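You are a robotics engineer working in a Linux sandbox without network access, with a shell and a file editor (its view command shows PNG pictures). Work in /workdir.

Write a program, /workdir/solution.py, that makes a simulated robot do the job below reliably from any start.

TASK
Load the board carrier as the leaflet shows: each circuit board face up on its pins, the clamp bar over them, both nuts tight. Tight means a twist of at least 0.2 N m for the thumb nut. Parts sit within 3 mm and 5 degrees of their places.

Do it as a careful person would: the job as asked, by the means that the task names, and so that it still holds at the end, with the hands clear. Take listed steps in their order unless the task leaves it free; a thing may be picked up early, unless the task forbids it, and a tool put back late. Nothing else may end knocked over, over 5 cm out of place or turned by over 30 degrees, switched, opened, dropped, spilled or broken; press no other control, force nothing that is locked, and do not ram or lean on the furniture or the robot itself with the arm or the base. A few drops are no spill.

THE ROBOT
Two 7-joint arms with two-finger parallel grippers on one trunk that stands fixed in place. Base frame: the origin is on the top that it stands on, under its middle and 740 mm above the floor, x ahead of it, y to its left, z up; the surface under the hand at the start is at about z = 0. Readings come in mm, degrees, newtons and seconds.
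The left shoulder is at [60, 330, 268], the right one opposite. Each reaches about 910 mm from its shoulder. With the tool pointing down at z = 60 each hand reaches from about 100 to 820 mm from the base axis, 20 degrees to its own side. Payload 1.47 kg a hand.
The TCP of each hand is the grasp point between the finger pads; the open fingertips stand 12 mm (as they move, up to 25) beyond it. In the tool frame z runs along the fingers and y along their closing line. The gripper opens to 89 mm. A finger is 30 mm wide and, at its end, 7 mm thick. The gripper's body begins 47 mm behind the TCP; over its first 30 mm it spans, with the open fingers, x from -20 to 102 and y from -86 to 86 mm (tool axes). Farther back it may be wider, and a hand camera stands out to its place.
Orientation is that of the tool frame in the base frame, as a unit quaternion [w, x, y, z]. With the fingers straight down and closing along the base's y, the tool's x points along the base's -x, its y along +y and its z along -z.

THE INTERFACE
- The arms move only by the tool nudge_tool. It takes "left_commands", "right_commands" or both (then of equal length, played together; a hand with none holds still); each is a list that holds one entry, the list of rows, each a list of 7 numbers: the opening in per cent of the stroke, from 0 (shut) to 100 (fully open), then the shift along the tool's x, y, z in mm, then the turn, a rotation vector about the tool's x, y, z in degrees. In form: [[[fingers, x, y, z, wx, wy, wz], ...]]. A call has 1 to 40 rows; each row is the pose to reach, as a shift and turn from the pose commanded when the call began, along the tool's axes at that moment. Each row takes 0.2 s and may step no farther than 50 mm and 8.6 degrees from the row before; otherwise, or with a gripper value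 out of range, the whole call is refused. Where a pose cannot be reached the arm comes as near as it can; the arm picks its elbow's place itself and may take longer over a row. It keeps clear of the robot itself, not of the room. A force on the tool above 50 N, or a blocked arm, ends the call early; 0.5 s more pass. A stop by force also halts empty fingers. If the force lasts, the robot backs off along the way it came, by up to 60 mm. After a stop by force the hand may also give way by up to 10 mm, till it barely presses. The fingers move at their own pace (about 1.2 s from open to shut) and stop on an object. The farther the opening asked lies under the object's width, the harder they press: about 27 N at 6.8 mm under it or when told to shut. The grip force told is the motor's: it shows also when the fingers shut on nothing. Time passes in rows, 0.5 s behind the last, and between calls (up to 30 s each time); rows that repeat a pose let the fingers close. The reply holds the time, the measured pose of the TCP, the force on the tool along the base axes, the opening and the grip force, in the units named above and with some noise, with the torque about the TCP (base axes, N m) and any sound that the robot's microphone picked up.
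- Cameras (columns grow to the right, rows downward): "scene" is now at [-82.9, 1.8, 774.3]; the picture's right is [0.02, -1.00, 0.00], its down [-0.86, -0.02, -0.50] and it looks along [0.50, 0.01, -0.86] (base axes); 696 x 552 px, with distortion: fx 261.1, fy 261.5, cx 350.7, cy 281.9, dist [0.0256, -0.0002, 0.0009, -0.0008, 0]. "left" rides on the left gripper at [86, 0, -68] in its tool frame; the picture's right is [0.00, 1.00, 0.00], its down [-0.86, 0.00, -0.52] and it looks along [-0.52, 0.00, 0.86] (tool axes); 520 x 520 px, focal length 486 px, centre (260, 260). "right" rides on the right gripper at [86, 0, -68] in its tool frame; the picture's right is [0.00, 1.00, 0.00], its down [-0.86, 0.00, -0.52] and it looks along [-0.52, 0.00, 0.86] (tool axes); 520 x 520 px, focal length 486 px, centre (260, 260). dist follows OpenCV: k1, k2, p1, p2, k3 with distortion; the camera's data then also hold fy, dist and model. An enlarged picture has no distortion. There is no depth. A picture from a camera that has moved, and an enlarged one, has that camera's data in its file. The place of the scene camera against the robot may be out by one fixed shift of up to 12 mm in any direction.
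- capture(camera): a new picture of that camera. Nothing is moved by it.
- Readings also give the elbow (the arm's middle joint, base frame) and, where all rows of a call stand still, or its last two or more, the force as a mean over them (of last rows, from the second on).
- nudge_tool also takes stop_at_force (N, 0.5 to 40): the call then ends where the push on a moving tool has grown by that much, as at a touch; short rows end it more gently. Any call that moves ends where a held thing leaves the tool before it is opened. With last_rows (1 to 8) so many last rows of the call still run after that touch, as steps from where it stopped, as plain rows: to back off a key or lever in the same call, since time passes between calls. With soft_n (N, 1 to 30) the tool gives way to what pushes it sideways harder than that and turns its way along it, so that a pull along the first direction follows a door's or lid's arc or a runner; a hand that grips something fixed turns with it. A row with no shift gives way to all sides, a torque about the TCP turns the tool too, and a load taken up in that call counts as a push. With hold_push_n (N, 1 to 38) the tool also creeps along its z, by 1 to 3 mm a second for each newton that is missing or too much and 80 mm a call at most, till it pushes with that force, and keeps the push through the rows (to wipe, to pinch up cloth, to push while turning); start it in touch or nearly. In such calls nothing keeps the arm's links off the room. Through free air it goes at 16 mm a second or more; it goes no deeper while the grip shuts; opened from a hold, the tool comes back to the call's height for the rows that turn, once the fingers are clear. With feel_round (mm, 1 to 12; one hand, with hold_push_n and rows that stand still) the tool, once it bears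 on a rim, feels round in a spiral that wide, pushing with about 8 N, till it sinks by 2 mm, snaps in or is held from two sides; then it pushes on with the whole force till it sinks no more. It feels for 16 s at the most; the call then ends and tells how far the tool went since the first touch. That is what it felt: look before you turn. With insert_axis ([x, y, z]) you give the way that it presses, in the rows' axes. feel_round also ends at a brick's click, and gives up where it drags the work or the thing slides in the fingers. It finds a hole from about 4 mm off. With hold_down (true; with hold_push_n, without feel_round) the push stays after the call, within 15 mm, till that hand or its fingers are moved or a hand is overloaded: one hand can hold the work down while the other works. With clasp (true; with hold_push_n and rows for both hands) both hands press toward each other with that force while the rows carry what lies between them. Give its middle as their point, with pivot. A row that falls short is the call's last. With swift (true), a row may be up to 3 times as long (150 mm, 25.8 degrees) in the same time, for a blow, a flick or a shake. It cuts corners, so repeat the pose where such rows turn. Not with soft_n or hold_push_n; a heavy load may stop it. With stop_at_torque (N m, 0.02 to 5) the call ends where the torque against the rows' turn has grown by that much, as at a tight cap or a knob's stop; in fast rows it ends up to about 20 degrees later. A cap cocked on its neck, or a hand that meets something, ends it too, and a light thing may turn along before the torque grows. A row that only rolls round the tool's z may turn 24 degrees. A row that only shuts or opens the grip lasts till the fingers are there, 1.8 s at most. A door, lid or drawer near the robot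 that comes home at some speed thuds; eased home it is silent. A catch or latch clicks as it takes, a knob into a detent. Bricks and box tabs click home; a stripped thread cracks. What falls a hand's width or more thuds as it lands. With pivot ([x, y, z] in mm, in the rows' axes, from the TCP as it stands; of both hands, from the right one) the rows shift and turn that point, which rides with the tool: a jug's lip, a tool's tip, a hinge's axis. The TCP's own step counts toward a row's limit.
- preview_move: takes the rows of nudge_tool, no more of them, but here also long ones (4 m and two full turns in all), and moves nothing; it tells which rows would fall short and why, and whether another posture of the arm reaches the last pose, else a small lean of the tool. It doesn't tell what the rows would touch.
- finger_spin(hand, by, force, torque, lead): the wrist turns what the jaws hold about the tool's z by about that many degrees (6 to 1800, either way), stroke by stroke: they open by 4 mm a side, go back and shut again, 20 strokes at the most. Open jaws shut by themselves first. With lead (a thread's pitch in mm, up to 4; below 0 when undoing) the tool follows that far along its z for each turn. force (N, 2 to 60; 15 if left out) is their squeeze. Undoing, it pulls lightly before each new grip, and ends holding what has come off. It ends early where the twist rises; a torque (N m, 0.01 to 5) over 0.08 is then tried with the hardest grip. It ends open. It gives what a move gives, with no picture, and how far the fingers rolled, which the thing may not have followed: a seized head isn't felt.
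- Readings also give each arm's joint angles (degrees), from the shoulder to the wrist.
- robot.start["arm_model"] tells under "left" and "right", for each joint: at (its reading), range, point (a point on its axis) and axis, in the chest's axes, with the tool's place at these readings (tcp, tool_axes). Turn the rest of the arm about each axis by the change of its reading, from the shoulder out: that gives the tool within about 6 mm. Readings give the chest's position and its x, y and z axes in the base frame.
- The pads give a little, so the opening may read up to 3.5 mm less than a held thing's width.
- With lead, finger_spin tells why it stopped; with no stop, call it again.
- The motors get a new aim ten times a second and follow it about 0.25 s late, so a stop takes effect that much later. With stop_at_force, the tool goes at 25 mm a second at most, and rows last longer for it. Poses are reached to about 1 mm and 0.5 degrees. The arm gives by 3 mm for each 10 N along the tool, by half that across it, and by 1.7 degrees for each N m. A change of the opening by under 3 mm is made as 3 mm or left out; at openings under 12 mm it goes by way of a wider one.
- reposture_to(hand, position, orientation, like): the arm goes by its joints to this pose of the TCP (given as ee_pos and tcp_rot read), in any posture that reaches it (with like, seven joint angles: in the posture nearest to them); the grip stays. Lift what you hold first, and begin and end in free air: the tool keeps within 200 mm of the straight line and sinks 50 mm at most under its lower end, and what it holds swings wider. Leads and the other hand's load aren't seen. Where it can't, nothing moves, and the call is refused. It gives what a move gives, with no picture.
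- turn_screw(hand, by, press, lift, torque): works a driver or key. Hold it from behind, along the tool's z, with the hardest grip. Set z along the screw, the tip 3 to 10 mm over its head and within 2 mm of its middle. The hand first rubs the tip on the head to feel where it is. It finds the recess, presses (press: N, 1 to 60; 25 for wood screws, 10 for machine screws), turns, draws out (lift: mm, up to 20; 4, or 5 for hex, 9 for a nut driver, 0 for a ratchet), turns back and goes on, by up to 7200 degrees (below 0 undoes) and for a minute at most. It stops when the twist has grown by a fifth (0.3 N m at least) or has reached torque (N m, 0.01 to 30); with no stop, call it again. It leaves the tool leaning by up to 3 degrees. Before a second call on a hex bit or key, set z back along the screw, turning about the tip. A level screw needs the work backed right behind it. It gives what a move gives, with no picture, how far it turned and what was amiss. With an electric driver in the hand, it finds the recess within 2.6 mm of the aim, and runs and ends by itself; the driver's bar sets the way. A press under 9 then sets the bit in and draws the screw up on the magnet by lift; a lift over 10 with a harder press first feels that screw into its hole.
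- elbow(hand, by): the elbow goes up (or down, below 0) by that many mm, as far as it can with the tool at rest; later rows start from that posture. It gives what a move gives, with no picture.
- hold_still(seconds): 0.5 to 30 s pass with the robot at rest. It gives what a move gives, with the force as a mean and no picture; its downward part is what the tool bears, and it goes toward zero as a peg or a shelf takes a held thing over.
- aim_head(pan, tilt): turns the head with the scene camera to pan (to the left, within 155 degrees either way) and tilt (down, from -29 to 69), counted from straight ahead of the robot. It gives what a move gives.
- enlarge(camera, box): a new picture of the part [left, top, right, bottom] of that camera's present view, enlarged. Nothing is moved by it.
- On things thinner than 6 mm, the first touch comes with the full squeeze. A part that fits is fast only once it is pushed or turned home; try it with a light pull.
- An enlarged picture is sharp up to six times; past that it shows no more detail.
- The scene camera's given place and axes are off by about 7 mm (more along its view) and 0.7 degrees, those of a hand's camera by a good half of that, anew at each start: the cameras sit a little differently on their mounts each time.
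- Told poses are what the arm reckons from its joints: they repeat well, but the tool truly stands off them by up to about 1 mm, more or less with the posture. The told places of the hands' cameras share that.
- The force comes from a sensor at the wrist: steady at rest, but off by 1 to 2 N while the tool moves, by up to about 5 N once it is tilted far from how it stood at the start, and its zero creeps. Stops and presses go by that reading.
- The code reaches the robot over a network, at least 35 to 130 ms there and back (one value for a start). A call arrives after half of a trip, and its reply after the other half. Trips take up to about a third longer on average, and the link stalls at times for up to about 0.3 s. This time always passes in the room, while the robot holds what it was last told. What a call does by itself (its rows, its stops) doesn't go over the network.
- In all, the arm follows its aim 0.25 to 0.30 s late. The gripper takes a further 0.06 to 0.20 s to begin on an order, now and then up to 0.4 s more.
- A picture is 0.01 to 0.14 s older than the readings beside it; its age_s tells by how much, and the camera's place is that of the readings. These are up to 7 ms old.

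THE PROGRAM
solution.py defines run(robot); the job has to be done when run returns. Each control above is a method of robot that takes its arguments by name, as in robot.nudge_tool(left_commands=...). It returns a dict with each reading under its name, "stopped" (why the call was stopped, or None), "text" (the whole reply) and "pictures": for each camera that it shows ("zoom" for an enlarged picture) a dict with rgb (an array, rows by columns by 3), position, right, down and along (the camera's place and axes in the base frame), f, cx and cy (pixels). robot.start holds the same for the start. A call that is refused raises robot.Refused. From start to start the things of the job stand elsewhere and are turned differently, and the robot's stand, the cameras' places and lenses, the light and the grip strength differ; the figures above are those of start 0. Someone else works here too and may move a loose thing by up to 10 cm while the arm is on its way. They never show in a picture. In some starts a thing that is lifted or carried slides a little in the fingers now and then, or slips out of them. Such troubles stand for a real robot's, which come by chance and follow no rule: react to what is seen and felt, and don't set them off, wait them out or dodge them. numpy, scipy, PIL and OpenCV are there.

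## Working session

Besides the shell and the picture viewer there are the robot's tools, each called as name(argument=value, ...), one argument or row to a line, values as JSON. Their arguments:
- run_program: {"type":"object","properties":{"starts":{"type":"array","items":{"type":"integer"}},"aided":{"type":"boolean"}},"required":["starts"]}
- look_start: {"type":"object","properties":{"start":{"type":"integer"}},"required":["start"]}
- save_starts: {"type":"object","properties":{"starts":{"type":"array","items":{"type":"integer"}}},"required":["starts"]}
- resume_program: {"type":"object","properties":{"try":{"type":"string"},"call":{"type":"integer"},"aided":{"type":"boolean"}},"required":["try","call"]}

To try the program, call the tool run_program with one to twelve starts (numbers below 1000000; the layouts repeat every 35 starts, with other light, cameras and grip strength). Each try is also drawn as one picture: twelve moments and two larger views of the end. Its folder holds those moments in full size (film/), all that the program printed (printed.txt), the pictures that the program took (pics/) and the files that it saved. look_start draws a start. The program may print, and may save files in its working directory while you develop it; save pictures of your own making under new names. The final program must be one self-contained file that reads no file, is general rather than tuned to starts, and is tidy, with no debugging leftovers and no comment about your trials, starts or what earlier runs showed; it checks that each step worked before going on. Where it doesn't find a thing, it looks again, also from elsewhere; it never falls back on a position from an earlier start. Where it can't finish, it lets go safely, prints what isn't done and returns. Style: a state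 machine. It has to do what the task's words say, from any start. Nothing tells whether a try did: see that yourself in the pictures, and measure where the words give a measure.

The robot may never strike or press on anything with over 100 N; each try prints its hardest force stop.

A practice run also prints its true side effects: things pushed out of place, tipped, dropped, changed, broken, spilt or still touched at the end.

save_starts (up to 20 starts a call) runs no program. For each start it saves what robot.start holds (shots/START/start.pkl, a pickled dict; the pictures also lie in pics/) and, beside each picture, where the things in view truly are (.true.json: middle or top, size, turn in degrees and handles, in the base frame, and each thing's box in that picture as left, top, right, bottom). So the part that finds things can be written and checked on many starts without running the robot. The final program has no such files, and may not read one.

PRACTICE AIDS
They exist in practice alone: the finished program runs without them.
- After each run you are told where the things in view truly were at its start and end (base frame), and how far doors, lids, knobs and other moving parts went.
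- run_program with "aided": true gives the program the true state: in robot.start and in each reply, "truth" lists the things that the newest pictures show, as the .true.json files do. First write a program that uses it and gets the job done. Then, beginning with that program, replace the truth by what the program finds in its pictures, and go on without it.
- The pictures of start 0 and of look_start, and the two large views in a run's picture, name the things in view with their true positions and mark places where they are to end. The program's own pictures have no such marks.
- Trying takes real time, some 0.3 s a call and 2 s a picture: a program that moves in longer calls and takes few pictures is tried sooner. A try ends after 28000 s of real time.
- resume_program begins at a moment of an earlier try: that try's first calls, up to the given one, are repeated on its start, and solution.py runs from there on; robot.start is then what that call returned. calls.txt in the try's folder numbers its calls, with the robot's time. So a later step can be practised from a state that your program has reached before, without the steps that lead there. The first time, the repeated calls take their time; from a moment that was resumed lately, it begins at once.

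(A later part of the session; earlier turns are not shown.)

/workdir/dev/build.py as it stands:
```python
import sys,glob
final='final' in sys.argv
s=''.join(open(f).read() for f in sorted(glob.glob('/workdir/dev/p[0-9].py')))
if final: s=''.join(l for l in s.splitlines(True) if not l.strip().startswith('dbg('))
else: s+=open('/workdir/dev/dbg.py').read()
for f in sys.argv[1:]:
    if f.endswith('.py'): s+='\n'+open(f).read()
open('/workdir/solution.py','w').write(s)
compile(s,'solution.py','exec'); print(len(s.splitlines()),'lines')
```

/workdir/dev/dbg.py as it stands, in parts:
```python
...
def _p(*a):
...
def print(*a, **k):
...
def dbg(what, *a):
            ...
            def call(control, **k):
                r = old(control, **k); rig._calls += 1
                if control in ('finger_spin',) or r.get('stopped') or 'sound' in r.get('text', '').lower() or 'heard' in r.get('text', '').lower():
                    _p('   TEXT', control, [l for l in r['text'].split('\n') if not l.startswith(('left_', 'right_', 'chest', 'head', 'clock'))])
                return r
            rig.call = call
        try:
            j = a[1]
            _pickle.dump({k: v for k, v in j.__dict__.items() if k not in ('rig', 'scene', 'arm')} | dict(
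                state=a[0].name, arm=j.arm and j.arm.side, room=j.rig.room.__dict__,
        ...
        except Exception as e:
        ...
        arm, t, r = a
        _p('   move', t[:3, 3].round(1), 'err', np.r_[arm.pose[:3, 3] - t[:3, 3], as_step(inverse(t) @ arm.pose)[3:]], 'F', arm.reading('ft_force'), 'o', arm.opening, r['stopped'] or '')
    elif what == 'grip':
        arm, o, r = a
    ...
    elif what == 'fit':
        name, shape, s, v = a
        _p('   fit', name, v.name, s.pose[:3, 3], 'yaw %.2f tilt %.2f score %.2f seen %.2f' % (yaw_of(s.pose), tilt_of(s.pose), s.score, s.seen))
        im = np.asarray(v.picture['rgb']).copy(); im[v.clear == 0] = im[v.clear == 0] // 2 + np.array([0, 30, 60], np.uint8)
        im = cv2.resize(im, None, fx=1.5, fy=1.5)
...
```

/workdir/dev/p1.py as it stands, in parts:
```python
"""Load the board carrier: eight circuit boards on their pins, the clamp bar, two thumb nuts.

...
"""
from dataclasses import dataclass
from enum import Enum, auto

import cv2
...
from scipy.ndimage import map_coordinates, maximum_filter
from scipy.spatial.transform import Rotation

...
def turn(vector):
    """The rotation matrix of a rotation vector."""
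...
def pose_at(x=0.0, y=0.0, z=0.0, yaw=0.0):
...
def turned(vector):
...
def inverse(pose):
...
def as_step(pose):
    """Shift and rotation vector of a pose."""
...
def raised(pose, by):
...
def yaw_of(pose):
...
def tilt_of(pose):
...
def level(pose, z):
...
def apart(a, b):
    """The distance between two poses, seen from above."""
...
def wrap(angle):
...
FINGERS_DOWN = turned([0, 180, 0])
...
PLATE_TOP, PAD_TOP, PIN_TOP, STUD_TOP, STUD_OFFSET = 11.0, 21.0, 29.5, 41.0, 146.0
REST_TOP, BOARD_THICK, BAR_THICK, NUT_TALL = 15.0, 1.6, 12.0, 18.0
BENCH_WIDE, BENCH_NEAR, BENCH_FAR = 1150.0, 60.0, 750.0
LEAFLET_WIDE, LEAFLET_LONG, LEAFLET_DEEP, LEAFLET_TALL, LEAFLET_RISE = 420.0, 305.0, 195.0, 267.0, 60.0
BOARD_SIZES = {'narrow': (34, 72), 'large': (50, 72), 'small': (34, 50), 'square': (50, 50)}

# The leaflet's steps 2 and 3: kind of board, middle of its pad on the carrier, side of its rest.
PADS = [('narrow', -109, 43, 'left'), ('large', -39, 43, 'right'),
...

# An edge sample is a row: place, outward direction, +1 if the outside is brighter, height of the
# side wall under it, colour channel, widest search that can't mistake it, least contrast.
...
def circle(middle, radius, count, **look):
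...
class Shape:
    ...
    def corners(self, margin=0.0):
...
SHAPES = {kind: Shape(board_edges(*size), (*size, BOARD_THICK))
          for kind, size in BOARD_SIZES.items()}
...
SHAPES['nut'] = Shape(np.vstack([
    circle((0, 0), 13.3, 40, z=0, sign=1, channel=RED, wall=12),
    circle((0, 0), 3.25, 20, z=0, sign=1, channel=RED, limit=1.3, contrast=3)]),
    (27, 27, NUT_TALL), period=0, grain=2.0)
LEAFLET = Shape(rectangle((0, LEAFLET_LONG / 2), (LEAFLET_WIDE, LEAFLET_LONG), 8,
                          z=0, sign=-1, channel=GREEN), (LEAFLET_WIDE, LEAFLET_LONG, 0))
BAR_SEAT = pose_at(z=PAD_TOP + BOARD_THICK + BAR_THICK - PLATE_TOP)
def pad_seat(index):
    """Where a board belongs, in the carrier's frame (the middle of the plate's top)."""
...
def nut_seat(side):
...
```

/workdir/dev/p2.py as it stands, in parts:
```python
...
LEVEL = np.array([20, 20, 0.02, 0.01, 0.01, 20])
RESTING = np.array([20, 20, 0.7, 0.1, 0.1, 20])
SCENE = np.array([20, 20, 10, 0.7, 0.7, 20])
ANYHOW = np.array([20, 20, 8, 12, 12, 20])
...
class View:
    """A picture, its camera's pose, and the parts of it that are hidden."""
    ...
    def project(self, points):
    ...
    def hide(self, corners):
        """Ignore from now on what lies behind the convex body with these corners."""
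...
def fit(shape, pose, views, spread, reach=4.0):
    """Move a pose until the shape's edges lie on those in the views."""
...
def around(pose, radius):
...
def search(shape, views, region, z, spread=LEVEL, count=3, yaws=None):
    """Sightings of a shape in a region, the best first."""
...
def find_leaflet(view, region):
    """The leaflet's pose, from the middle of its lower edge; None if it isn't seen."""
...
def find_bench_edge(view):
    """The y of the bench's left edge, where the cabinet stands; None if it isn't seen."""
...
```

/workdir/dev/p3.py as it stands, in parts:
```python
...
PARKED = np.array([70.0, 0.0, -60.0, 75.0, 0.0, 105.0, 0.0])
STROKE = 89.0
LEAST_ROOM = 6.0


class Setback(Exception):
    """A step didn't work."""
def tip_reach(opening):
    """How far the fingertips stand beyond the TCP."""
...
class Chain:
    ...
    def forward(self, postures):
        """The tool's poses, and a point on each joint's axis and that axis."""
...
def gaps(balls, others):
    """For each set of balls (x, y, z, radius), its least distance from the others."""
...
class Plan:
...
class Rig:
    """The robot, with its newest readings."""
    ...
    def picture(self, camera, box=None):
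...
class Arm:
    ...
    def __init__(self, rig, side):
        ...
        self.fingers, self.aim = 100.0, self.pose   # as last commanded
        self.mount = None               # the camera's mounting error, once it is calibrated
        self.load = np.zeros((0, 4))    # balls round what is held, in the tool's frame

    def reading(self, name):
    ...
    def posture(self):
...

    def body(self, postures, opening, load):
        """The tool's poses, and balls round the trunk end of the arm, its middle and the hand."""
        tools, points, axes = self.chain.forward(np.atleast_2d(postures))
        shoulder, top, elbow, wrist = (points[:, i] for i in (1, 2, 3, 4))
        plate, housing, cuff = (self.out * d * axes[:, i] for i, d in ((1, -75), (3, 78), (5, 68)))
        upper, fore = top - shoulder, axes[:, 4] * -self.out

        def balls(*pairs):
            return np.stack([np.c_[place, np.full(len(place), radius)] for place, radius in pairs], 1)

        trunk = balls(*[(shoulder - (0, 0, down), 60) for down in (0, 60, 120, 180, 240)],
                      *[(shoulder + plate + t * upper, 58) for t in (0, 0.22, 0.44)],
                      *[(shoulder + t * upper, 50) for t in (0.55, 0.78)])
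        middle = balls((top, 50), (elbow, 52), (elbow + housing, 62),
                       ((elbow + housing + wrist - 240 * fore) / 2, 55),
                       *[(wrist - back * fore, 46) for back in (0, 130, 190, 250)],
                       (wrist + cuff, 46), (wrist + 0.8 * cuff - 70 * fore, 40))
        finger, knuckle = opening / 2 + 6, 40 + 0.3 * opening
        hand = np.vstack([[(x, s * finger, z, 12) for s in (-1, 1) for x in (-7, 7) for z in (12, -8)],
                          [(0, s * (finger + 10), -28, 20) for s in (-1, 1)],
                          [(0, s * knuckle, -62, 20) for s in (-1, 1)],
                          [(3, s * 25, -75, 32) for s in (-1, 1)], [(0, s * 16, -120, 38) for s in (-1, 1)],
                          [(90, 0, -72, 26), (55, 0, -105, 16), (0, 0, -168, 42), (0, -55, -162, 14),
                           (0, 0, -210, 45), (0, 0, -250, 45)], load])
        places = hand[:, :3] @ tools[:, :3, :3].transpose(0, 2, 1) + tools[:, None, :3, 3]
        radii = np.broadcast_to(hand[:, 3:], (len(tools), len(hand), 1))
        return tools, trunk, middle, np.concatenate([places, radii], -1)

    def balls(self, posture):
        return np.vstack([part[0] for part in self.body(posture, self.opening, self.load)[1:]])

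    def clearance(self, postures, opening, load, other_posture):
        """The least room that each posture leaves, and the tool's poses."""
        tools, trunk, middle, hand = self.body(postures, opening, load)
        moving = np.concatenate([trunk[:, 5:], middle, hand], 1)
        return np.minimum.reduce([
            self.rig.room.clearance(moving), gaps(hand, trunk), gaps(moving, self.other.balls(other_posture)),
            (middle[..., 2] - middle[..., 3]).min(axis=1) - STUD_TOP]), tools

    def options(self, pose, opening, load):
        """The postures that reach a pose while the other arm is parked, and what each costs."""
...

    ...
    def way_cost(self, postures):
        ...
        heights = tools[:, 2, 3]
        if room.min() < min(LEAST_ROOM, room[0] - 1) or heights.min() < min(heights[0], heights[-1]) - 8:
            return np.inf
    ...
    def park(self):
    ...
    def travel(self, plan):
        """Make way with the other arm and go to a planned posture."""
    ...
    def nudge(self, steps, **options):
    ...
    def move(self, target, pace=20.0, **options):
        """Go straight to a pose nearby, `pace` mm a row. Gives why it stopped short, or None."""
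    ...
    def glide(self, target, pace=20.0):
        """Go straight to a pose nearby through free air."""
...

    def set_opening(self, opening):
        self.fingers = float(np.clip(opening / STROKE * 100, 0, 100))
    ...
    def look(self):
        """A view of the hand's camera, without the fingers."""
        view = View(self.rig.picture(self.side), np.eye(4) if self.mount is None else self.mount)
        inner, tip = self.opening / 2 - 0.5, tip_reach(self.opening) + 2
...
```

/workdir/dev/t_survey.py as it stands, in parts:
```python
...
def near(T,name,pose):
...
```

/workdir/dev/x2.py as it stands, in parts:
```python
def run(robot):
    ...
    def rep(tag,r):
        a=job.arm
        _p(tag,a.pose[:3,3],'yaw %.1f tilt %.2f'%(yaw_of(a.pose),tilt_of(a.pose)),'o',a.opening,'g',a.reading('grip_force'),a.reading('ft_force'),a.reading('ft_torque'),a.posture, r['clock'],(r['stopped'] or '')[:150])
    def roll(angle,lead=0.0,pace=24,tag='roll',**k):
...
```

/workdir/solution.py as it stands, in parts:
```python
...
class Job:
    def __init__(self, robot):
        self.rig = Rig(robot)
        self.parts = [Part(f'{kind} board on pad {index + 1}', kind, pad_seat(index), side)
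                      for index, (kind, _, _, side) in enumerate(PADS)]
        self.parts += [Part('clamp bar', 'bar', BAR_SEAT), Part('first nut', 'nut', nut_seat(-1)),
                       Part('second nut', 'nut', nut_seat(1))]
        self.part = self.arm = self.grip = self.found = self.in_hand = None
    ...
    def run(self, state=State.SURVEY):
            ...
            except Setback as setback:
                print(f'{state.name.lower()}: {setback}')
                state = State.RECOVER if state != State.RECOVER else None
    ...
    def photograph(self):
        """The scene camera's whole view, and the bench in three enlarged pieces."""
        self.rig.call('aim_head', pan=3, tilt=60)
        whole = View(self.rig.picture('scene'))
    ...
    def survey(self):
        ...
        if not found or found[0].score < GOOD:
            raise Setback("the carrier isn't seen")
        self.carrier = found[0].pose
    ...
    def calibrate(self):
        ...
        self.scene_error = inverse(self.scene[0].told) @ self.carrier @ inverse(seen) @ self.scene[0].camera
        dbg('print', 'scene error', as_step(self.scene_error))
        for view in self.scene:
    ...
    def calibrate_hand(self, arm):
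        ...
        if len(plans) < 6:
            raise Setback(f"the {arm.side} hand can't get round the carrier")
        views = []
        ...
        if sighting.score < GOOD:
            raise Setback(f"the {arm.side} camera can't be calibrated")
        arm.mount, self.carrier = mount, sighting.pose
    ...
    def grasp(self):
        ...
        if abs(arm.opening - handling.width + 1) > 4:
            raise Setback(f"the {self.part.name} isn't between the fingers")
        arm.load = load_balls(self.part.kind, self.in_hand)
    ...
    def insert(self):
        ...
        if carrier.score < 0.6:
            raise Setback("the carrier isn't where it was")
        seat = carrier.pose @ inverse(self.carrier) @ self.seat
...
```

View /workdir/runs/014_start0/film.png

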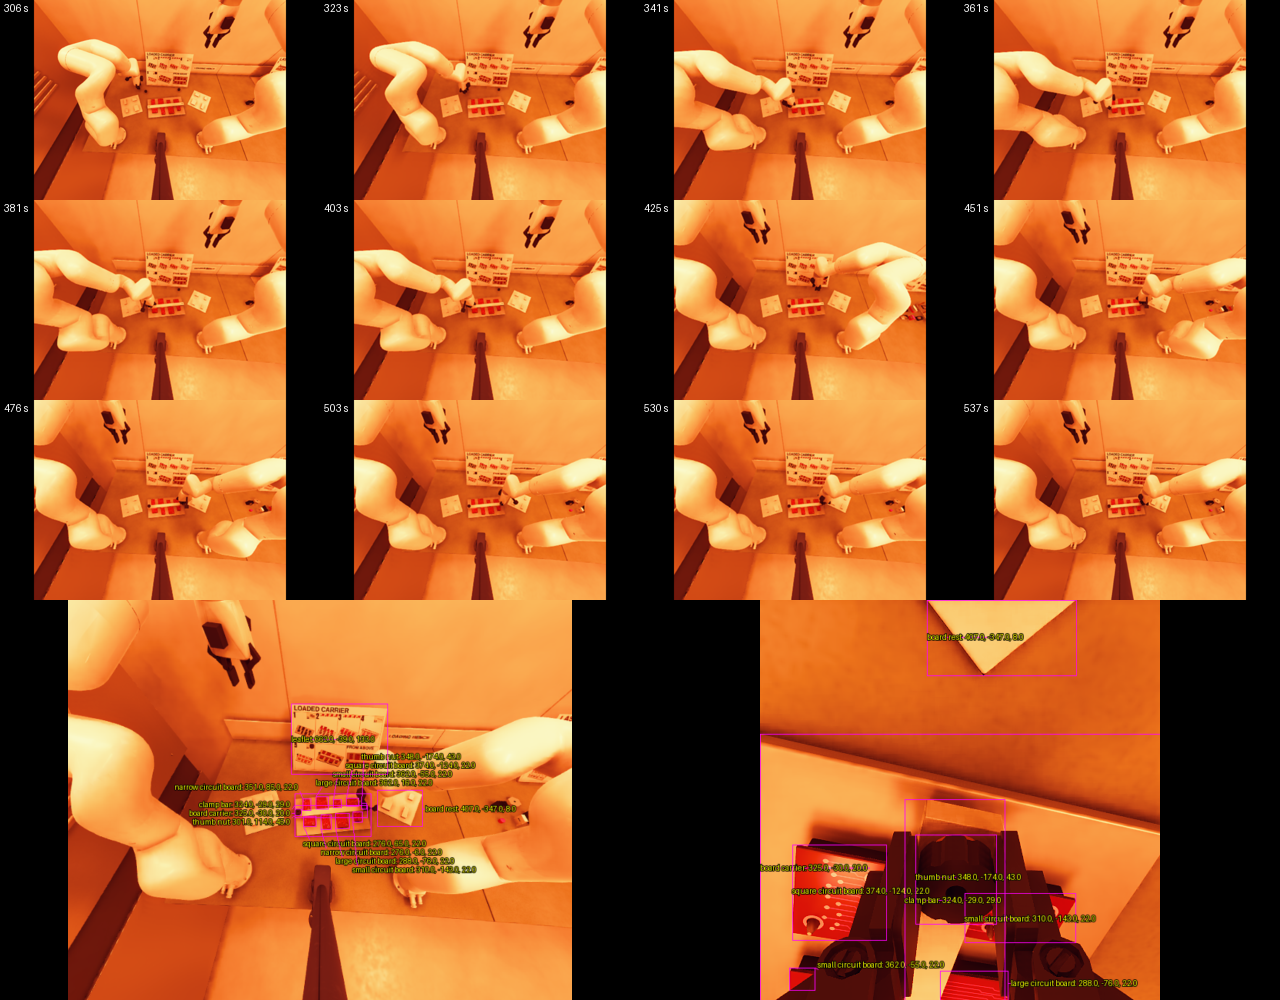

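```bash
cd /workdir; python - <<'E'
import re
p=open('dev/p1.py').read()
p=p.replace("circle((0, 0), 13.3, 40","circle((0, 0), 13.6, 40").replace("circle((0, 0), 3.25, 20","circle((0, 0), 3.3, 20")
p=p.replace("from scipy.spatial.transform import Rotation","from scipy.optimize import linear_sum_assignment\nfrom scipy.spatial.transform import Rotation")
open('dev/p1.py','w').write(p)

p=open('dev/p3.py').read()
old=p[p.index('    def body(self'):p.index('    def options(self')]
new='''    def body(self, postures, opening, load):
        """The tool's poses, and balls round the arm's trunk end, its middle, the hand and the fingers."""
        tools, points, axes = self.chain.forward(np.atleast_2d(postures))
        shoulder, top, elbow, wrist = (points[:, i] for i in (1, 2, 3, 4))
        plate, housing, cuff = (self.out * d * axes[:, i] for i, d in ((1, -75), (3, 78), (5, 68)))
        upper, fore = top - shoulder, axes[:, 4] * -self.out

        def on_arm(*pairs):
            return np.stack([np.c_[place, np.full(len(place), radius)] for place, radius in pairs], 1)

        def on_tool(*groups):
            balls = np.vstack(groups)
            places = balls[:, :3] @ tools[:, :3, :3].transpose(0, 2, 1) + tools[:, None, :3, 3]
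            return np.concatenate([places, np.broadcast_to(balls[:, 3:], (*places.shape[:2], 1))], -1)

        trunk = on_arm(*[(shoulder - (0, 0, down), 60) for down in (0, 60, 120, 180, 240)],
                       *[(shoulder + plate + t * upper, 58) for t in (0, 0.22, 0.44)],
                       *[(shoulder + t * upper, 50) for t in (0.55, 0.78)])
        middle = on_arm((top, 50), (elbow, 52), (elbow + housing, 62),
                        ((elbow + housing + wrist - 240 * fore) / 2, 55),
                        *[(wrist - back * fore, 46) for back in (0, 130, 190, 250)],
                        (wrist + cuff, 46), (wrist + 0.8 * cuff - 70 * fore, 40))
        finger, knuckle = opening / 2 + 6, 40 + 0.3 * opening
        hand = on_tool([(0, s * knuckle, -62, 20) for s in (-1, 1)], [(3, s * 25, -75, 32) for s in (-1, 1)],
                       [(0, s * 16, -120, 38) for s in (-1, 1)], [(90, 0, -72, 26), (55, 0, -105, 16)],
                       [(0, 0, -168, 42), (0, -55, -162, 14), (0, 0, -210, 45), (0, 0, -250, 45)])
        fingers = on_tool([(x, s * finger, z, 12) for s in (-1, 1) for x in (-7, 7) for z in (12, -8)],
                          [(0, s * (finger + 10), -28, 20) for s in (-1, 1)], load)
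        return tools, trunk, middle, hand, fingers

    def balls(self, posture):
        return np.vstack([group[0] for group in self.body(posture, self.opening, self.load)[1:]])

    def clearance(self, postures, opening, load, other_posture):
        """The least room that each posture leaves, and the tool's poses."""
        tools, trunk, middle, hand, fingers = self.body(postures, opening, load)
        high, end = np.concatenate([middle, hand], 1), np.concatenate([hand, fingers], 1)
        moving = np.concatenate([trunk[:, 5:], middle, end], 1)
        return np.minimum.reduce([
            self.rig.room.clearance(moving), gaps(end, trunk), gaps(moving, self.other.balls(other_posture)),
            2 * ((high[..., 2] - high[..., 3]).min(axis=1) - STUD_TOP)]), tools

'''
p=p.replace(old,new)
p=p.replace("heights.min() < min(heights[0], heights[-1]) - 8","heights.min() < min(heights[0], heights[-1]) - 5")
old=p[p.index('    def set_opening(self'):]
new='''    def rise(self, height):
        """Go straight up to a height."""
        if self.aim[2, 3] < height - 1:
            self.glide(raised(self.aim, height - self.aim[2, 3]))

    def free_roll(self, sense, opening, posture):
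        """How far the hand can roll about its z from a posture: clockwise for 1, back for -1."""
        angles = np.arange(0.0, 2 * ROLL_LIMIT, 5)
        postures = posture - np.outer(angles, np.eye(7)[6]) * self.out * sense
        room, _ = self.clearance(postures, opening, self.load[:0], PARKED)
        free = (room > LEAST_ROOM) & (-self.out * sense * postures[:, 6] <= ROLL_LIMIT)
        return float(angles[np.argmin(np.r_[free[1:], False])])

    def roll(self, angle, pitch=0.0, **options):
        """Roll about the tool's z, following a thread. Gives the angle gone, and why it stopped short."""
        count, wrist = int(np.ceil(abs(angle) / 24)), self.posture[6]
        shares = [*np.arange(1, count + 1) / count, 1, 1]
        reply = self.nudge(np.outer(shares, [0, 0, pitch * angle / 360, 0, 0, angle]), **options)
        if reply['stopped']:
            roughly = self.out * (wrist - self.posture[6])
            angle = roughly + wrap(yaw_of(inverse(self.aim) @ self.pose) - roughly)
        self.aim = self.aim @ pose_at(z=pitch * angle / 360, yaw=angle)
        dbg('roll', self, angle, reply)
        return angle, reply['stopped']

    def set_opening(self, opening):
        self.fingers = float(np.clip(opening / STROKE * 100, 0, 100))
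        reply = self.nudge(np.zeros((3, 6)))
        dbg('grip', self, opening, reply)

    def look(self):
        """A view of the hand's camera, without the fingers."""
        view = View(self.rig.picture(self.side), np.eye(4) if self.mount is None else self.mount)
        inner, tip = self.opening / 2 - 0.5, tip_reach(self.opening) + 2
        for side in (-1, 1):
            view.hide(carry(self.pose, [(x, side * (inner + y), z) for x in (-17, 17) for y, z in (
                (0, tip), (10, tip), (17, tip - 14), (22, -20), (0, -20))]))
        dbg('view', self.side, view)
        return view
'''
p=p.replace(old,new).replace("LEAST_ROOM = 6.0\n","LEAST_ROOM = 6.0\nROLL_LIMIT = 155.0\n")
open('dev/p3.py','w').write(p)

p=open('dev/dbg.py').read()
p=p.replace("    elif what == 'grip':","""    elif what == 'roll':
        arm, ang, r = a
        _p('   roll %.0f' % ang, arm.pose[:3, 3], 'tilt %.2f' % tilt_of(arm.pose), 'o', arm.opening, arm.reading('grip_force'), 'F', arm.reading('ft_force'), 'T', arm.reading('ft_torque'), 'q', arm.posture.round(), (r['stopped'] or '')[:120])
    elif what == 'grip':""")
p=p.replace("if control in ('finger_spin',) or r.get('stopped') or 'sound' in r.get('text', '').lower() or 'heard' in r.get('text', '').lower():","if (r.get('stopped') and 'changed by as much' not in r['stopped']) or 'sound' in r.get('text', '').lower() or 'heard' in r.get('text', '').lower():")
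p=p.replace("('left_', 'right_', 'chest', 'head', 'clock')","('left_', 'right_', 'chest', 'head', 'clock', 'left joints', 'right joints')")
p=p.replace("'o', arm.opening, r['stopped'] or '')\n    elif what == 'roll'","'o', arm.opening, (r['stopped'] or '')[:70])\n    elif what == 'roll'")
open('dev/dbg.py','w').write(p)
E
cat > dev/p4.py <<'E'


# ---------------------------------------------------------------- the job

@dataclass
class Handling:
    width: float        # between the fingers
    depth: float        # of the fingertips under the thing's top
    floor: float        # the deepest that the corner of a leaning fingertip may go
    yaws: tuple         # of the hand against the thing
    tops: tuple         # heights at which its top may be found, the usual one first
    entry: float        # how far over its seat it meets the pins or studs
    aside: float        # how far along the tool's x the camera looks at it from
    lying: np.ndarray   # the spread of a fit when it lies free
    gripped: np.ndarray  # and when it is between the fingers
    good: float         # the score from which a close sighting is believed


BAR_TOP = PAD_TOP + BOARD_THICK + BAR_THICK
HANDLING = {
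    **{kind: Handling(wide, 7.5, 7.5, (90, -90), (REST_TOP + BOARD_THICK, BOARD_THICK, PIN_TOP),
                      PIN_TOP - PAD_TOP, 0, ANYHOW, ANYHOW, 0.85)
       for kind, (wide, _) in BOARD_SIZES.items()},
    'bar': Handling(28, 9, 9, (0, 180), (BAR_THICK, BAR_TOP), STUD_TOP - BAR_TOP + BAR_THICK, 110,
                    np.array([20, 20, 8, 0.1, 3, 20]), np.array([0.01, 20, 8, 0.1, 12, 20]), 0.88),
    'nut': Handling(26, 11.5, 15, tuple(range(0, 360, 30)), (NUT_TALL, NUT_TALL + BAR_TOP),
                    STUD_TOP - BAR_TOP, -55, np.array([20, 20, 8, 0.1, 0.1, 20]), ANYHOW, 0.62)}
LOOK_HEIGHT = 60.0
SAFE_HEIGHT = 110.0
PITCH = 1.0
SNUG, TIGHT = 0.1, 0.32     # N m
PATIENCE = 7                # setbacks in a row
MOST_STEPS = 500


@dataclass(eq=False)
class Part:
    name: str
    kind: str
    seat: np.ndarray            # in the carrier's frame
    side: int = 0               # where it waits: 1 on the left, -1 on the right
    place: np.ndarray = None    # where it was last known to be
    seen: bool = False
    done: bool = False
    tight: bool = False

    @property
    def shape(self):
        return SHAPES[self.kind]

    @property
    def handling(self):
        return HANDLING[self.kind]

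    def grip(self, yaw, lean):
        """The tool's pose, in the part's frame, when it holds the part."""
        depth = min(self.handling.depth, self.handling.floor - 15 * abs(np.sin(np.radians(lean))))
        return (pose_at(z=-depth, yaw=yaw) @ FINGERS_DOWN @ turned([0, lean, 0])
                @ pose_at(z=-tip_reach(self.handling.width)))

    def load(self, in_hand):
        """Balls round the part, in the tool's frame."""
        wide, long, _ = self.shape.size
        places = np.unique([(t * max(wide - long, 0) / 2, 0, -5) for t in np.linspace(-1, 1, 9)], axis=0)
        return np.c_[carry(in_hand, places), np.full(len(places), np.hypot(min(wide, long), long) / 2)]

    def alike(self, pose):
        """This pose, and the others in which the part looks the same."""
        return [pose @ pose_at(yaw=yaw) for yaw in np.arange(0, 360, self.shape.period or 30)]

    def off(self, pose, other):
        """By how many mm and degrees two poses of the part differ."""
        step = min((as_step(inverse(other) @ each) for each in self.alike(pose)), key=lambda s: abs(s[5]))
        return np.linalg.norm(step[:3]), np.linalg.norm(step[3:] if self.shape.period else step[3:5])


class State(Enum):
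    SURVEY = auto()
    CALIBRATE = auto()
    LOCATE = auto()
    CHOOSE = auto()
    HUNT = auto()
    APPROACH = auto()
    GRASP = auto()
    CARRY = auto()
    INSERT = auto()
    STAGE = auto()
    WIND = auto()
    VERIFY = auto()
    RECOVER = auto()
    PUT_BACK = auto()
    FINISH = auto()


class Job:
    """The state machine. Each state is the method of its name, and gives the next state."""

    def __init__(self, robot):
        self.rig = Rig(robot)
        self.arms = list(self.rig.arms.values())
        self.parts = [Part(f'{kind} board on pad {index + 1}', kind, pad_seat(index), side)
                      for index, (kind, _, _, side) in enumerate(PADS)]
        self.parts += [Part('clamp bar', 'bar', BAR_SEAT), Part('first nut', 'nut', nut_seat(-1)),
                       Part('second nut', 'nut', nut_seat(1))]
        self.boards, self.bar, self.nuts = self.parts[:-3], self.parts[-3], self.parts[-2:]
        self.part = self.arm = self.grip = self.in_hand = self.carrier = self.scene_error = None
        self.scene, self.scene_is_fresh = [], False
        self.misses = []        # kinds and places where a close look found no such part
        self.setbacks = 0
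        self.free_twist = 0.0   # what the torque sensor reads with open fingers

    def run(self, state=State.SURVEY):
        for _ in range(MOST_STEPS):
            if state is State.FINISH:
                break
            dbg('state', state, self)
            try:
                state = getattr(self, state.name.lower())()
            except Setback as setback:
                print(f'{state.name.lower()}: {setback}')
                self.setbacks += 1
                state = State.RECOVER if self.setbacks <= PATIENCE else State.FINISH
        dbg('state', State.FINISH, self)
        self.finish()

    def seat(self, part):
        return self.carrier @ part.seat

    def carrier_shape(self):
        return carrier_shape([i for i, board in enumerate(self.boards) if board.done], self.bar.done)

    # ------------------------------------------------------------ finding

    def photograph(self):
        """The scene camera's whole view, and the bench in three enlarged pieces."""
        whole = View(self.rig.picture('scene'))
        views = [whole]
        for y in (-330, 40, 410):
            pixels = whole.project(np.array([(x, y + dy, 0) for x in (60, 700) for dy in (-210, 210)]))
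            box = np.r_[np.maximum(pixels.min(0), 0), np.minimum(pixels.max(0), whole.clear.shape[::-1])]
            views.append(View(self.rig.picture('scene', box)))
        for view in views:
            view.camera = view.told @ (np.eye(4) if self.scene_error is None else self.scene_error)
            dbg('view', 'scene', view)
        return views

    def survey(self):
        """Clear the view and find the carrier."""
        calibrated, room, left = self.scene_error is not None, self.rig.room, self.rig.arms['left']
        if not calibrated:
            room.cabinet = max(room.cabinet, (left.balls(left.posture) @ (0, 1, 0, 1)).max() + 15)
            self.rig.call('aim_head', pan=3 + 8 * (self.setbacks % 3), tilt=60 + 4 * (self.setbacks % 2))
        for arm in self.arms:
            arm.park()
        self.scene, self.scene_is_fresh = self.photograph(), True
        shape, views = self.carrier_shape(), self.scene[1:]
        found = [fit(shape, self.carrier, views, RESTING, 6.0)] if calibrated else []
        if not found or found[0].score < 0.8:
            found += search(shape, views, (120, 560, -280, 380), PLATE_TOP, RESTING if calibrated else SCENE)
        best = max(found, key=lambda sighting: sighting.score, default=None)
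        dbg('fit', 'carrier', shape, best, self.scene[2])
        if best is None or best.score < 0.65:
            raise Setback("the carrier isn't seen")
        self.carrier = level(best.pose, PLATE_TOP) if calibrated else best.pose
        return State.LOCATE if calibrated else State.CALIBRATE

    def map_room(self):
        room, edge = self.rig.room, find_bench_edge(self.scene[0])
        leaflet = find_leaflet(self.scene[0], (420, 640, -300, 320))
        room.cabinet = 480.0 if edge is None else edge
        room.leaflet = room.leaflet if leaflet is None else leaflet
        dbg('print', 'room', room.cabinet, room.leaflet is not None and as_step(level(room.leaflet, 0)))

    def calibrate(self):
        """Learn how the three cameras sit, from their views of the empty carrier."""
        self.map_room()
        seen, self.carrier = self.carrier, level(self.carrier, PLATE_TOP)
        for arm in self.arms[::-1]:
            self.arm = arm
            self.calibrate_hand()
        self.scene_error = inverse(self.scene[0].told) @ self.carrier @ inverse(seen) @ self.scene[0].camera
        dbg('print', 'scene error', as_step(self.scene_error))
        for view in self.scene:
            view.camera = view.told @ self.scene_error
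        self.map_room()
        for part in self.parts:
            part.place = pose_at(y=400 * part.side) @ self.seat(part)
        self.setbacks = 0
        return State.LOCATE

    def calibrate_hand(self):
        arm, plans = self.arm, []
        for yaw in range(0, 360, 20):
            pose = pose_at(*self.carrier[:2, 3], 165 + 10 * self.setbacks, yaw) @ FINGERS_DOWN @ pose_at(x=70)
            plans += filter(None, [arm.plan([pose], STROKE)])
        plans = sorted((plan for plan in plans if plan.cost < 4), key=lambda plan: plan.posture[6])
        if len(plans) < 5:
            raise Setback(f"the {arm.side} hand can't get round the carrier")
        views, arm.mount = [], np.eye(4)
        for index in np.linspace(0, len(plans) - 1, 4).round().astype(int):
            arm.travel(plans[index])
            views.append(arm.look())
        shape = self.carrier_shape()
        found = search(shape, views[:1], around(self.carrier, 50), PLATE_TOP, RESTING, 1,
                       yaw_of(self.carrier) + np.arange(-4, 5))
        sighting, mount = calibrate(shape, level(found[0].pose if found else self.carrier, PLATE_TOP), views,
                                    np.array([30, 30, 0.05, 0.01, 0.01, 20]),
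                                    np.array([4, 4, 4, 0.4, 0.4, 0.4]), np.array([0.15] * 3 + [0.03] * 3))
        dbg('fit', 'carrier', shape, sighting, views[0])
        dbg('print', 'mount', arm.side, as_step(mount))
        if sighting.score < 0.75:
            raise Setback(f"the {arm.side} camera can't be calibrated")
        arm.mount, self.carrier = mount, sighting.pose

    def bench(self):
        """The region in which the parts may lie."""
        cabinet = self.rig.room.cabinet
        return 70, 700, max(cabinet - BENCH_WIDE, -580), min(cabinet, 660)

    def locate(self):
        """Check the boards that are in, and find the loose parts, in the scene camera's views."""
        views = self.scene[1:]
        for board in self.boards:
            if board.done and not self.bar.done:
                sighting = fit(board.shape, self.seat(board), views, LEVEL, 4.0)
                dbg('print', 'review', board.name, sighting.score, sighting.seen, board.off(sighting.pose, self.seat(board)))
                board.done = sighting.score > 0.7 and board.off(sighting.pose, self.seat(board))[0] < 2.5
        if self.rig.room.leaflet is not None:
            for view in views:
                view.hide(carry(self.rig.room.leaflet, LEAFLET.corners() + (0, LEAFLET_LONG / 2, 0)))
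        for kind, shape in SHAPES.items():
            parts = [part for part in self.parts if part.kind == kind and not part.done]
            if not parts:
                continue
            taken = [self.seat(part) for part in self.parts if part.kind == kind and part.done]
            taken += [place for missed, place in self.misses if missed == kind]
            found = search(shape, views, self.bench(), HANDLING[kind].tops[0], RESTING, 6)
            dbg('print', kind, [(np.round(as_step(s.pose)[[0, 1, 5]]).tolist(), round(float(s.score), 2), round(s.seen, 2)) for s in found if s.score > 0.6])
            poses = [s.pose for s in found if s.score > 0.85 and s.seen > 0.5
                     and all(apart(s.pose, place) > (25 if kind == 'nut' else 10) for place in taken)]
            distances = np.array([[apart(part.place, pose) for pose in poses] for part in parts])
            pairs = dict(zip(*linear_sum_assignment(distances)))
            for index, part in enumerate(parts):
                part.seen = index in pairs
                part.place = poses[pairs[index]] if part.seen else part.place
        return State.CHOOSE

    def sight(self, view, near, radius):
        """The pose of the part in a hand's view, within a radius of a pose; None if it isn't there."""
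        part, handling = self.part, self.part.handling
        others = [self.seat(other) if other.done else other.place for other in self.parts
                  if other.kind == part.kind and other is not part and (other.done or other.seen)]
        found = [fit(part.shape, part.place, [view], handling.lying, 9.0)]
        for top in (*handling.tops, None):
            found = [s for s in found if s.score > handling.good and s.seen > 0.45 and tilt_of(s.pose) < 30
                     and -3 < s.pose[2, 3] < 70 and all(apart(s.pose, other) > 12 for other in others)]
            if found or top is None:
                break
            found = search(part.shape, [view], around(near, radius), top, handling.lying)
        if not found:
            dbg('fit', 'missed', part.shape, fit(part.shape, part.place, [view], handling.lying, 9.0), view)
            return None
        dbg('fit', part.kind, part.shape, found[0], view)
        return found[0].pose if tilt_of(found[0].pose) > 3 else level(found[0].pose, found[0].pose[2, 3])

    def hunt(self):
        """Look for the part with the hands' cameras, first where it was, then all over the bench."""
        _, _, right, left = self.bench()
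        spots = [pose_at(x, y) for x in (170, 370, 570) for y in np.linspace(right + 100, left - 100, 6)]
        for spot in [self.part.place] + sorted(spots, key=lambda spot: apart(spot, self.part.place)):
            looks = [(arm.plan([pose_at(*spot[:2, 3], 210, yaw + 20 * self.setbacks) @ FINGERS_DOWN
                                @ pose_at(x=80)], STROKE), arm) for arm in self.arms for yaw in range(0, 360, 45)]
            looks = [(plan.cost + apart(spot, arm.base) / 100, plan, arm) for plan, arm in looks if plan]
            if not looks:
                continue
            _, plan, self.arm = min(looks, key=lambda look: look[0])
            self.arm.set_opening(STROKE)
            self.arm.travel(plan)
            pose = self.sight(self.arm.look(), spot, 150)
            if pose is not None:
                self.part.place, self.part.seen = pose, True
                return State.APPROACH
        raise Setback(f"the {self.part.name} isn't seen anywhere")

    # ------------------------------------------------------------ taking

    def choose(self):
        waiting = [part for part in self.parts if not part.done] + [nut for nut in self.nuts if not nut.tight]
        if not waiting:
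            return State.FINISH
        self.part = waiting[0]
        if self.part is self.bar and not self.scene_is_fresh:
            return State.SURVEY
        if self.part.done:
            self.part.place = self.seat(self.part)
        return State.APPROACH if self.part.seen else State.HUNT

    def on_stud(self, pose):
        return self.part.kind == 'nut' and apart(pose, self.seat(self.part)) < 4 and pose[2, 3] < STUD_TOP + 25

    def stroke_cost(self, arm, posture):
        """What it costs that a nut can't be turned far from this posture."""
        return -arm.free_roll(1, self.part.handling.width + 9, posture) / 100

    def plan_delivery(self, arm, grip, goal, near):
        """The best plan for bringing the part, held thus, over a goal, and the pose it would get there."""
        choices, load = [], self.part.load(inverse(grip))
        for pose in self.part.alike(goal):
            plan = arm.plan([pose @ grip @ pose_at(-30, 0, -LOOK_HEIGHT), pose @ grip],
                            self.part.handling.width + 9, load, near)
            if plan:
                plan.cost += abs(plan.posture[6] - near[6]) / 200
                plan.cost += self.stroke_cost(arm, plan.posture) if self.on_stud(goal) else 0
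                choices.append((plan, pose))
        return min(choices, key=lambda choice: choice[0].cost, default=(None, None))

    def staging_place(self):
        return raised(self.seat(self.bar), NUT_TALL)

    def plan_pick(self):
        """Which arm takes the part, with what grip and from what posture. Upright if it can be."""
        part, handling, choices = self.part, self.part.handling, []
        for leans in ([0], [15, -15], [28, -28]):
            for arm, yaw, lean in product(self.arms, handling.yaws, leans):
                grip = part.grip(yaw, lean)
                grasp = part.place @ grip
                plan = arm.plan([grasp @ pose_at(handling.aside, 0, -LOOK_HEIGHT), grasp], handling.width + 18)
                if plan is None:
                    continue
                if self.on_stud(part.place):
                    onward = Plan(self.stroke_cost(arm, plan.posture), plan.posture)
                else:
                    goal = self.staging_place() if lean and part.kind == 'nut' else self.seat(part)
                    onward = self.plan_delivery(arm, grip, goal, plan.posture)[0]
                if onward:
                    effort = apart(grasp, arm.base) / 300 + 0.3 * (arm is not self.arm) + abs(lean) / 4
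                    choices.append((plan.cost + onward.cost + effort, arm, grip, plan))
            choices.sort(key=lambda choice: choice[0])
            if choices and (choices[0][0] < 10 or self.on_stud(part.place)):
                break
        if not choices:
            raise Setback(f'the {part.name} is out of reach')
        choices = [choice for choice in choices if choice[0] < choices[0][0] + 4]
        dbg('print', 'pick', [(round(c[0], 1), c[1].side, round(tilt_of(c[2]))) for c in choices[:4]])
        return choices[self.setbacks // 2 % len(choices)][1:]

    def approach(self):
        """Go over the part and take a close look."""
        part = self.part
        self.arm, self.grip, plan = self.plan_pick()
        self.arm.set_opening(part.handling.width + 18)
        self.arm.travel(plan)
        view, expected = self.arm.look(), part.place
        pose = self.sight(view, expected, 25)
        if pose is None:
            self.misses.append((part.kind, expected))
            raise Setback(f"the {part.name} isn't where it was")
        if not part.shape.period:
            pose = pose_at(*pose[:3, 3], yaw_of(expected))
        part.place = min(part.alike(pose), key=lambda each: abs(wrap(yaw_of(each) - yaw_of(expected))))
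        if part.kind != 'nut' and part.off(pose, self.seat(part))[0] < 5 and self.is_seated(view):
            return State.VERIFY
        return State.GRASP if max(part.off(pose, expected)) < 20 else State.APPROACH

    def grasp(self):
        arm, part, handling = self.arm, self.part, self.part.handling
        grasp = part.place @ self.grip
        arm.glide(grasp @ pose_at(z=-24))
        if arm.move(grasp, 3, stop_at_force=4):
            # A fingertip has touched. Leave the room that the tips need as they close.
            arm.glide(arm.aim @ pose_at(z=tip_reach(arm.opening) - tip_reach(handling.width) - 0.2))
        view = arm.look()
        sighting = fit(part.shape, part.place, [view], handling.gripped, 4.0)
        dbg('fit', 'between', part.shape, sighting, view)
        if sighting.score < 0.55 or part.off(sighting.pose, part.place)[0] > 4:
            raise Setback(f'the {part.name} has been moved')
        self.in_hand = inverse(arm.pose) @ part.place
        self.in_hand[1, 3] = 0
        if self.in_hand[2, 3] > tip_reach(handling.width) + 0.5:
            raise Setback(f"the fingers can't get down beside the {part.name}")
        self.squeeze()
        if self.on_stud(part.place):
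            return State.WIND
        arm.load = part.load(self.in_hand)
        if arm.move(raised(arm.aim, 12), 5, stop_at_force=15):
            arm.load = arm.load[:0]
            raise Setback(f"the {part.name} doesn't come free")
        arm.glide(raised(arm.aim, LOOK_HEIGHT - 12), 12)
        return State.STAGE if part.kind == 'nut' and tilt_of(self.in_hand) > 3 else State.CARRY

    def is_gripped(self):
        return abs(self.arm.opening - self.part.handling.width) < 4

    def squeeze(self):
        self.free_twist = self.arm.reading('ft_torque')[2]
        self.arm.set_opening(self.part.handling.width - 9)
        if not self.is_gripped():
            raise Setback(f"the {self.part.name} isn't between the fingers")

    def let_go(self):
        self.arm.set_opening(self.part.handling.width + 9)
        self.arm.load = self.arm.load[:0]
        self.arm.glide(self.arm.aim @ pose_at(z=-LOOK_HEIGHT))

    # ------------------------------------------------------------ fitting

    def bring(self, goal):
        """Carry the part over a goal. Gives the pose that it is to get there."""
        plan, pose = self.plan_delivery(self.arm, inverse(self.in_hand), goal, self.arm.posture)
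        if plan is None:
            raise Setback(f"the {self.part.name} can't be brought to its place")
        self.arm.travel(plan)
        return pose

    def lower(self, goal, entry):
        """Lower the held part to a goal till it touches. Gives how far over the goal it stays."""
        target = goal @ inverse(self.in_hand)
        self.arm.glide(raised(target, entry + 4))
        self.arm.move(raised(target, -2.5), 1.5, stop_at_force=5)
        if not self.is_gripped():
            raise Setback(f'the {self.part.name} has slipped out')
        height = (self.arm.pose @ self.in_hand)[2, 3] - goal[2, 3]
        dbg('print', 'height', height)
        return height

    def measure_hold(self, view):
        """See how the part now sits in the fingers."""
        part, expected = self.part, self.arm.pose @ self.in_hand
        held = max((fit(part.shape, expected, [view], part.handling.gripped, reach) for reach in (4.0, 12.0)),
                   key=lambda sighting: sighting.score)
        dbg('fit', 'held', part.shape, held, view)
        dbg('print', 'slid', as_step(inverse(expected) @ held.pose))
        if held.score < 0.55 or not self.is_gripped():
            raise Setback(f"the {part.name} isn't seen in the hand")
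        self.in_hand = inverse(self.arm.pose) @ held.pose
        view.hide(carry(held.pose, part.shape.corners(2)))

    def measure_carrier(self, view):
        sighting = fit(self.carrier_shape(), self.carrier, [view], RESTING, 6.0)
        dbg('fit', 'carrier', self.carrier_shape(), sighting, view)
        if sighting.score < 0.55:
            raise Setback("the carrier isn't where it was")
        self.carrier = level(sighting.pose, sighting.pose[2, 3])

    def carry(self):
        self.bring(self.seat(self.part))
        return State.INSERT

    def insert(self):
        arm, part = self.arm, self.part
        view = arm.look()
        self.measure_hold(view)
        self.measure_carrier(view)
        if part.kind == 'nut' and (tilt_of(self.in_hand) > 4 or abs(self.in_hand[0, 3]) > 2):
            return State.STAGE
        heading = yaw_of(arm.pose @ self.in_hand)
        seat = min(part.alike(self.seat(part)), key=lambda pose: abs(wrap(yaw_of(pose) - heading)))
        height = self.lower(seat, part.handling.entry)
        if part.kind == 'nut':
            if not 1.5 < height < part.handling.entry + 2.5:
                raise Setback(f"the {part.name} doesn't find its stud")
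            arm.move(raised(arm.aim, -0.8))
            part.place, arm.load = raised(seat, height), arm.load[:0]
            return State.WIND
        if height > 2.5:
            raise Setback(f"the {part.name} doesn't go down")
        self.let_go()
        part.place = seat
        return State.VERIFY

    def set_down(self, goal):
        pose = self.bring(goal)
        self.lower(pose, 8)
        self.let_go()
        self.part.place = pose

    def stage(self):
        """Set a nut that is held askew down on the bar, to take it again upright."""
        self.set_down(self.staging_place())
        return State.APPROACH

    def is_seated(self, view):
        part = self.part
        sighting = fit(part.shape, part.place, [view], part.handling.lying, 6.0)
        if part is not self.bar and sighting.score > part.handling.good - 0.1:
            view = copy(view)
            view.clear = view.clear.copy()
            view.hide(carry(sighting.pose, part.shape.corners(2)))
        self.measure_carrier(view)
        distance, angle = part.off(sighting.pose, self.seat(part))
        dbg('fit', 'placed', part.shape, sighting, view)
        dbg('print', 'placed', distance, angle, sighting.pose[2, 3] - self.seat(part)[2, 3])
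        return (sighting.score > part.handling.good - 0.1 and angle < 3.5
                and distance < (3.5 if part.kind == 'nut' else 2.5))

    def verify(self):
        self.scene_is_fresh = False
        if not self.is_seated(self.arm.look()):
            self.part.tight = False
            raise Setback(f"the {self.part.name} isn't in its seat")
        self.part.done, self.setbacks, self.misses = True, 0, []
        return State.CHOOSE

    # ------------------------------------------------------------ the nuts

    def regrip(self):
        """Open, roll back as far as there is room, and take the nut again."""
        arm, opening = self.arm, self.part.handling.width + 9
        arm.set_opening(opening)
        back = arm.free_roll(-1, opening, arm.posture)
        if back < 10 or arm.roll(-back)[1]:
            raise Setback(f'there is no room to turn the {self.part.name}')
        self.squeeze()

    def screw(self, limit, target):
        """Turn the nut on, by `limit` degrees at most, till its twist reaches the target.

        Strokes are long while it runs free and short once it bears. Gives the angle and the twist.
        """
        arm, gone, twist, bearing_till = self.arm, 0.0, 0.0, 25.0 * self.part.done
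        while gone < limit - 1 and twist < target:
            room = min(arm.free_roll(1, self.part.handling.width + 9, arm.posture), limit - gone)
            if room < min(15, limit - gone):
                self.regrip()
                continue
            if gone < bearing_till:
                angle, stopped = arm.roll(min(room, 6), PITCH)
            else:
                angle, stopped = arm.roll(room, PITCH, stop_at_torque=SNUG)
            if not self.is_gripped():
                raise Setback(f'the {self.part.name} has left the fingers')
            gone += max(angle, 1)
            twist = arm.reading('ft_torque')[2] - self.free_twist
            if stopped or twist > SNUG / 2:
                bearing_till = gone + 25
        return gone, twist

    def wind(self):
        """Start the first nut, run the second one down, then tighten the two in turn."""
        nut, other = self.part, self.nuts[self.part is self.nuts[0]]
        turns_left = (nut.place[2, 3] - self.seat(nut)[2, 3]) / PITCH
        if not other.done:
            # A nut that is run down alone levers the bar off the other stud.
            self.screw(360 * min(4.5, turns_left - 1.5), SNUG)
        else:
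            target = TIGHT if nut.done else SNUG
            gone, twist = self.screw(360 * (turns_left + 3), target)
            dbg('print', 'wound', gone, twist)
            if twist < target:
                raise Setback(f"the {nut.name} doesn't get tight")
            nut.tight, other.tight = nut.done, other.tight and gone < 45
        nut.place = self.arm.pose @ self.in_hand
        self.let_go()
        return State.VERIFY

    # ------------------------------------------------------------ when something goes wrong

    def is_carrying(self):
        return self.arm is not None and len(self.arm.load) > 0 and self.is_gripped()

    def withdraw(self):
        """Take the hand up, open unless it still carries the part."""
        arm = self.arm
        if not self.is_carrying():
            if len(arm.load):
                self.part.place = level(arm.pose @ self.in_hand, self.part.handling.tops[0])
                arm.load = arm.load[:0]
            if self.part and arm.opening < self.part.handling.width + 7:
                arm.set_opening(self.part.handling.width + 9)
        arm.rise(SAFE_HEIGHT)

    def recover(self):
        if self.arm:
            self.withdraw()
        if self.is_carrying():
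            return State.CARRY if self.setbacks % 2 else State.PUT_BACK
        return State.SURVEY

    def put_back(self):
        self.set_down(self.part.place)
        return State.SURVEY

    def finish(self):
        """Set down what is still held, take the hands away and tell what isn't done."""
        steps = [self.withdraw] if self.arm else []
        steps += [self.put_back] if self.is_carrying() else []
        for step in steps + [arm.park for arm in self.arms]:
            try:
                step()
            except Setback as setback:
                print(f'finish: {setback}')
        undone = [f"the {part.name} isn't in place" for part in self.parts if not part.done]
        undone += [f"the {nut.name} isn't tight" for nut in self.nuts if nut.done and not nut.tight]
        print('Not done: ' + '; '.join(undone) if undone else 'The carrier is loaded.')


def run(robot):
    Job(robot).run()
E
python - <<'E'
p=open('/workdir/dev/p1.py').read()
p=p.replace("from dataclasses import dataclass\nfrom enum import Enum, auto\n","from copy import copy\nfrom dataclasses import dataclass\nfrom enum import Enum, auto\nfrom itertools import product\n")
old=p[p.index("# The leaflet's steps 2"):p.index("# An edge sample")]
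new='''# The leaflet's steps 2 and 3: kind of board, middle of its pad on the carrier, and the side of its
# rest (1 on the left, -1 on the right).
PADS = [('narrow', -109, 43, 1), ('large', -39, 43, -1), ('small', 31, 32, 1), ('square', 101, 32, 1),
        ('square', -101, -32, -1), ('narrow', -31, -43, -1), ('large', 39, -43, 1), ('small', 109, -32, -1)]

'''
p=p.replace(old,new); open('/workdir/dev/p1.py','w').write(p)
p=open('/workdir/dev/p3.py').read()
p=p.replace("        self.mount = None               # the camera's mounting error, once it is calibrated","        self.base = pose_at(*self.chain.points[0, :2])\n        self.mount = np.eye(4)          # the camera's mounting error")
p=p.replace("np.eye(4) if self.mount is None else self.mount","self.mount")
open('/workdir/dev/p3.py','w').write(p)
p=open('/workdir/dev/dbg.py').read()
p=p.replace("if k not in ('rig', 'scene', 'arm')}","if k not in ('rig', 'scene', 'arm', 'arms', 'boards', 'bar', 'nuts')}")
p=p.replace("        name, shape, s, v = a\n","        name, shape, s, v = a\n        if s is None: return\n")
open('/workdir/dev/dbg.py','w').write(p)
E
python dev/build.py; cat shots/0/pics/000_scene.true.json | head -c 900
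```

```text
1496 lines
{"time_s": 0.0, "things": [{"name": "board carrier", "centre": [325.0, -30.0, 20.0], "size": [320.0, 184.0, 41.0], "yaw": -81.0, "tilt": 0, "foot_top_z": [0.0, 41.0], "box": [308, 266, 414, 328]}, {"name": "narrow circuit board", "centre": [352.0, 340.0, 16.0], "size": [34.0, 72.0, 2.0], "yaw": -68.0, "tilt": 0, "foot_top_z": [15.0, 17.0], "box": [239, 273, 254, 294]}, {"name": "large circuit board", "centre": [384.0, -288.0, 16.0], "size": [50.0, 72.0, 2.0], "yaw": -117.0, "tilt": 0, "foot_top_z": [15.0, 17.0], "box": [425, 269, 447, 292]}, {"name": "small circuit board", "centre": [263.0, 305.0, 16.0], "size": [34.0, 50.0, 2.0], "yaw": -68.0, "tilt": 0, "foot_top_z": [15.0, 17.0], "box": [245, 300, 258, 318]}, {"name": "square circuit board", "centre": [383.0, 262.0, 16.0], "size": [50.0, 50.0, 2.0], "yaw": -68.0, "tilt": 0, "foot_top_z": [15.0, 17.0], "box": [263, 268, 281, 284]}, {"n
```

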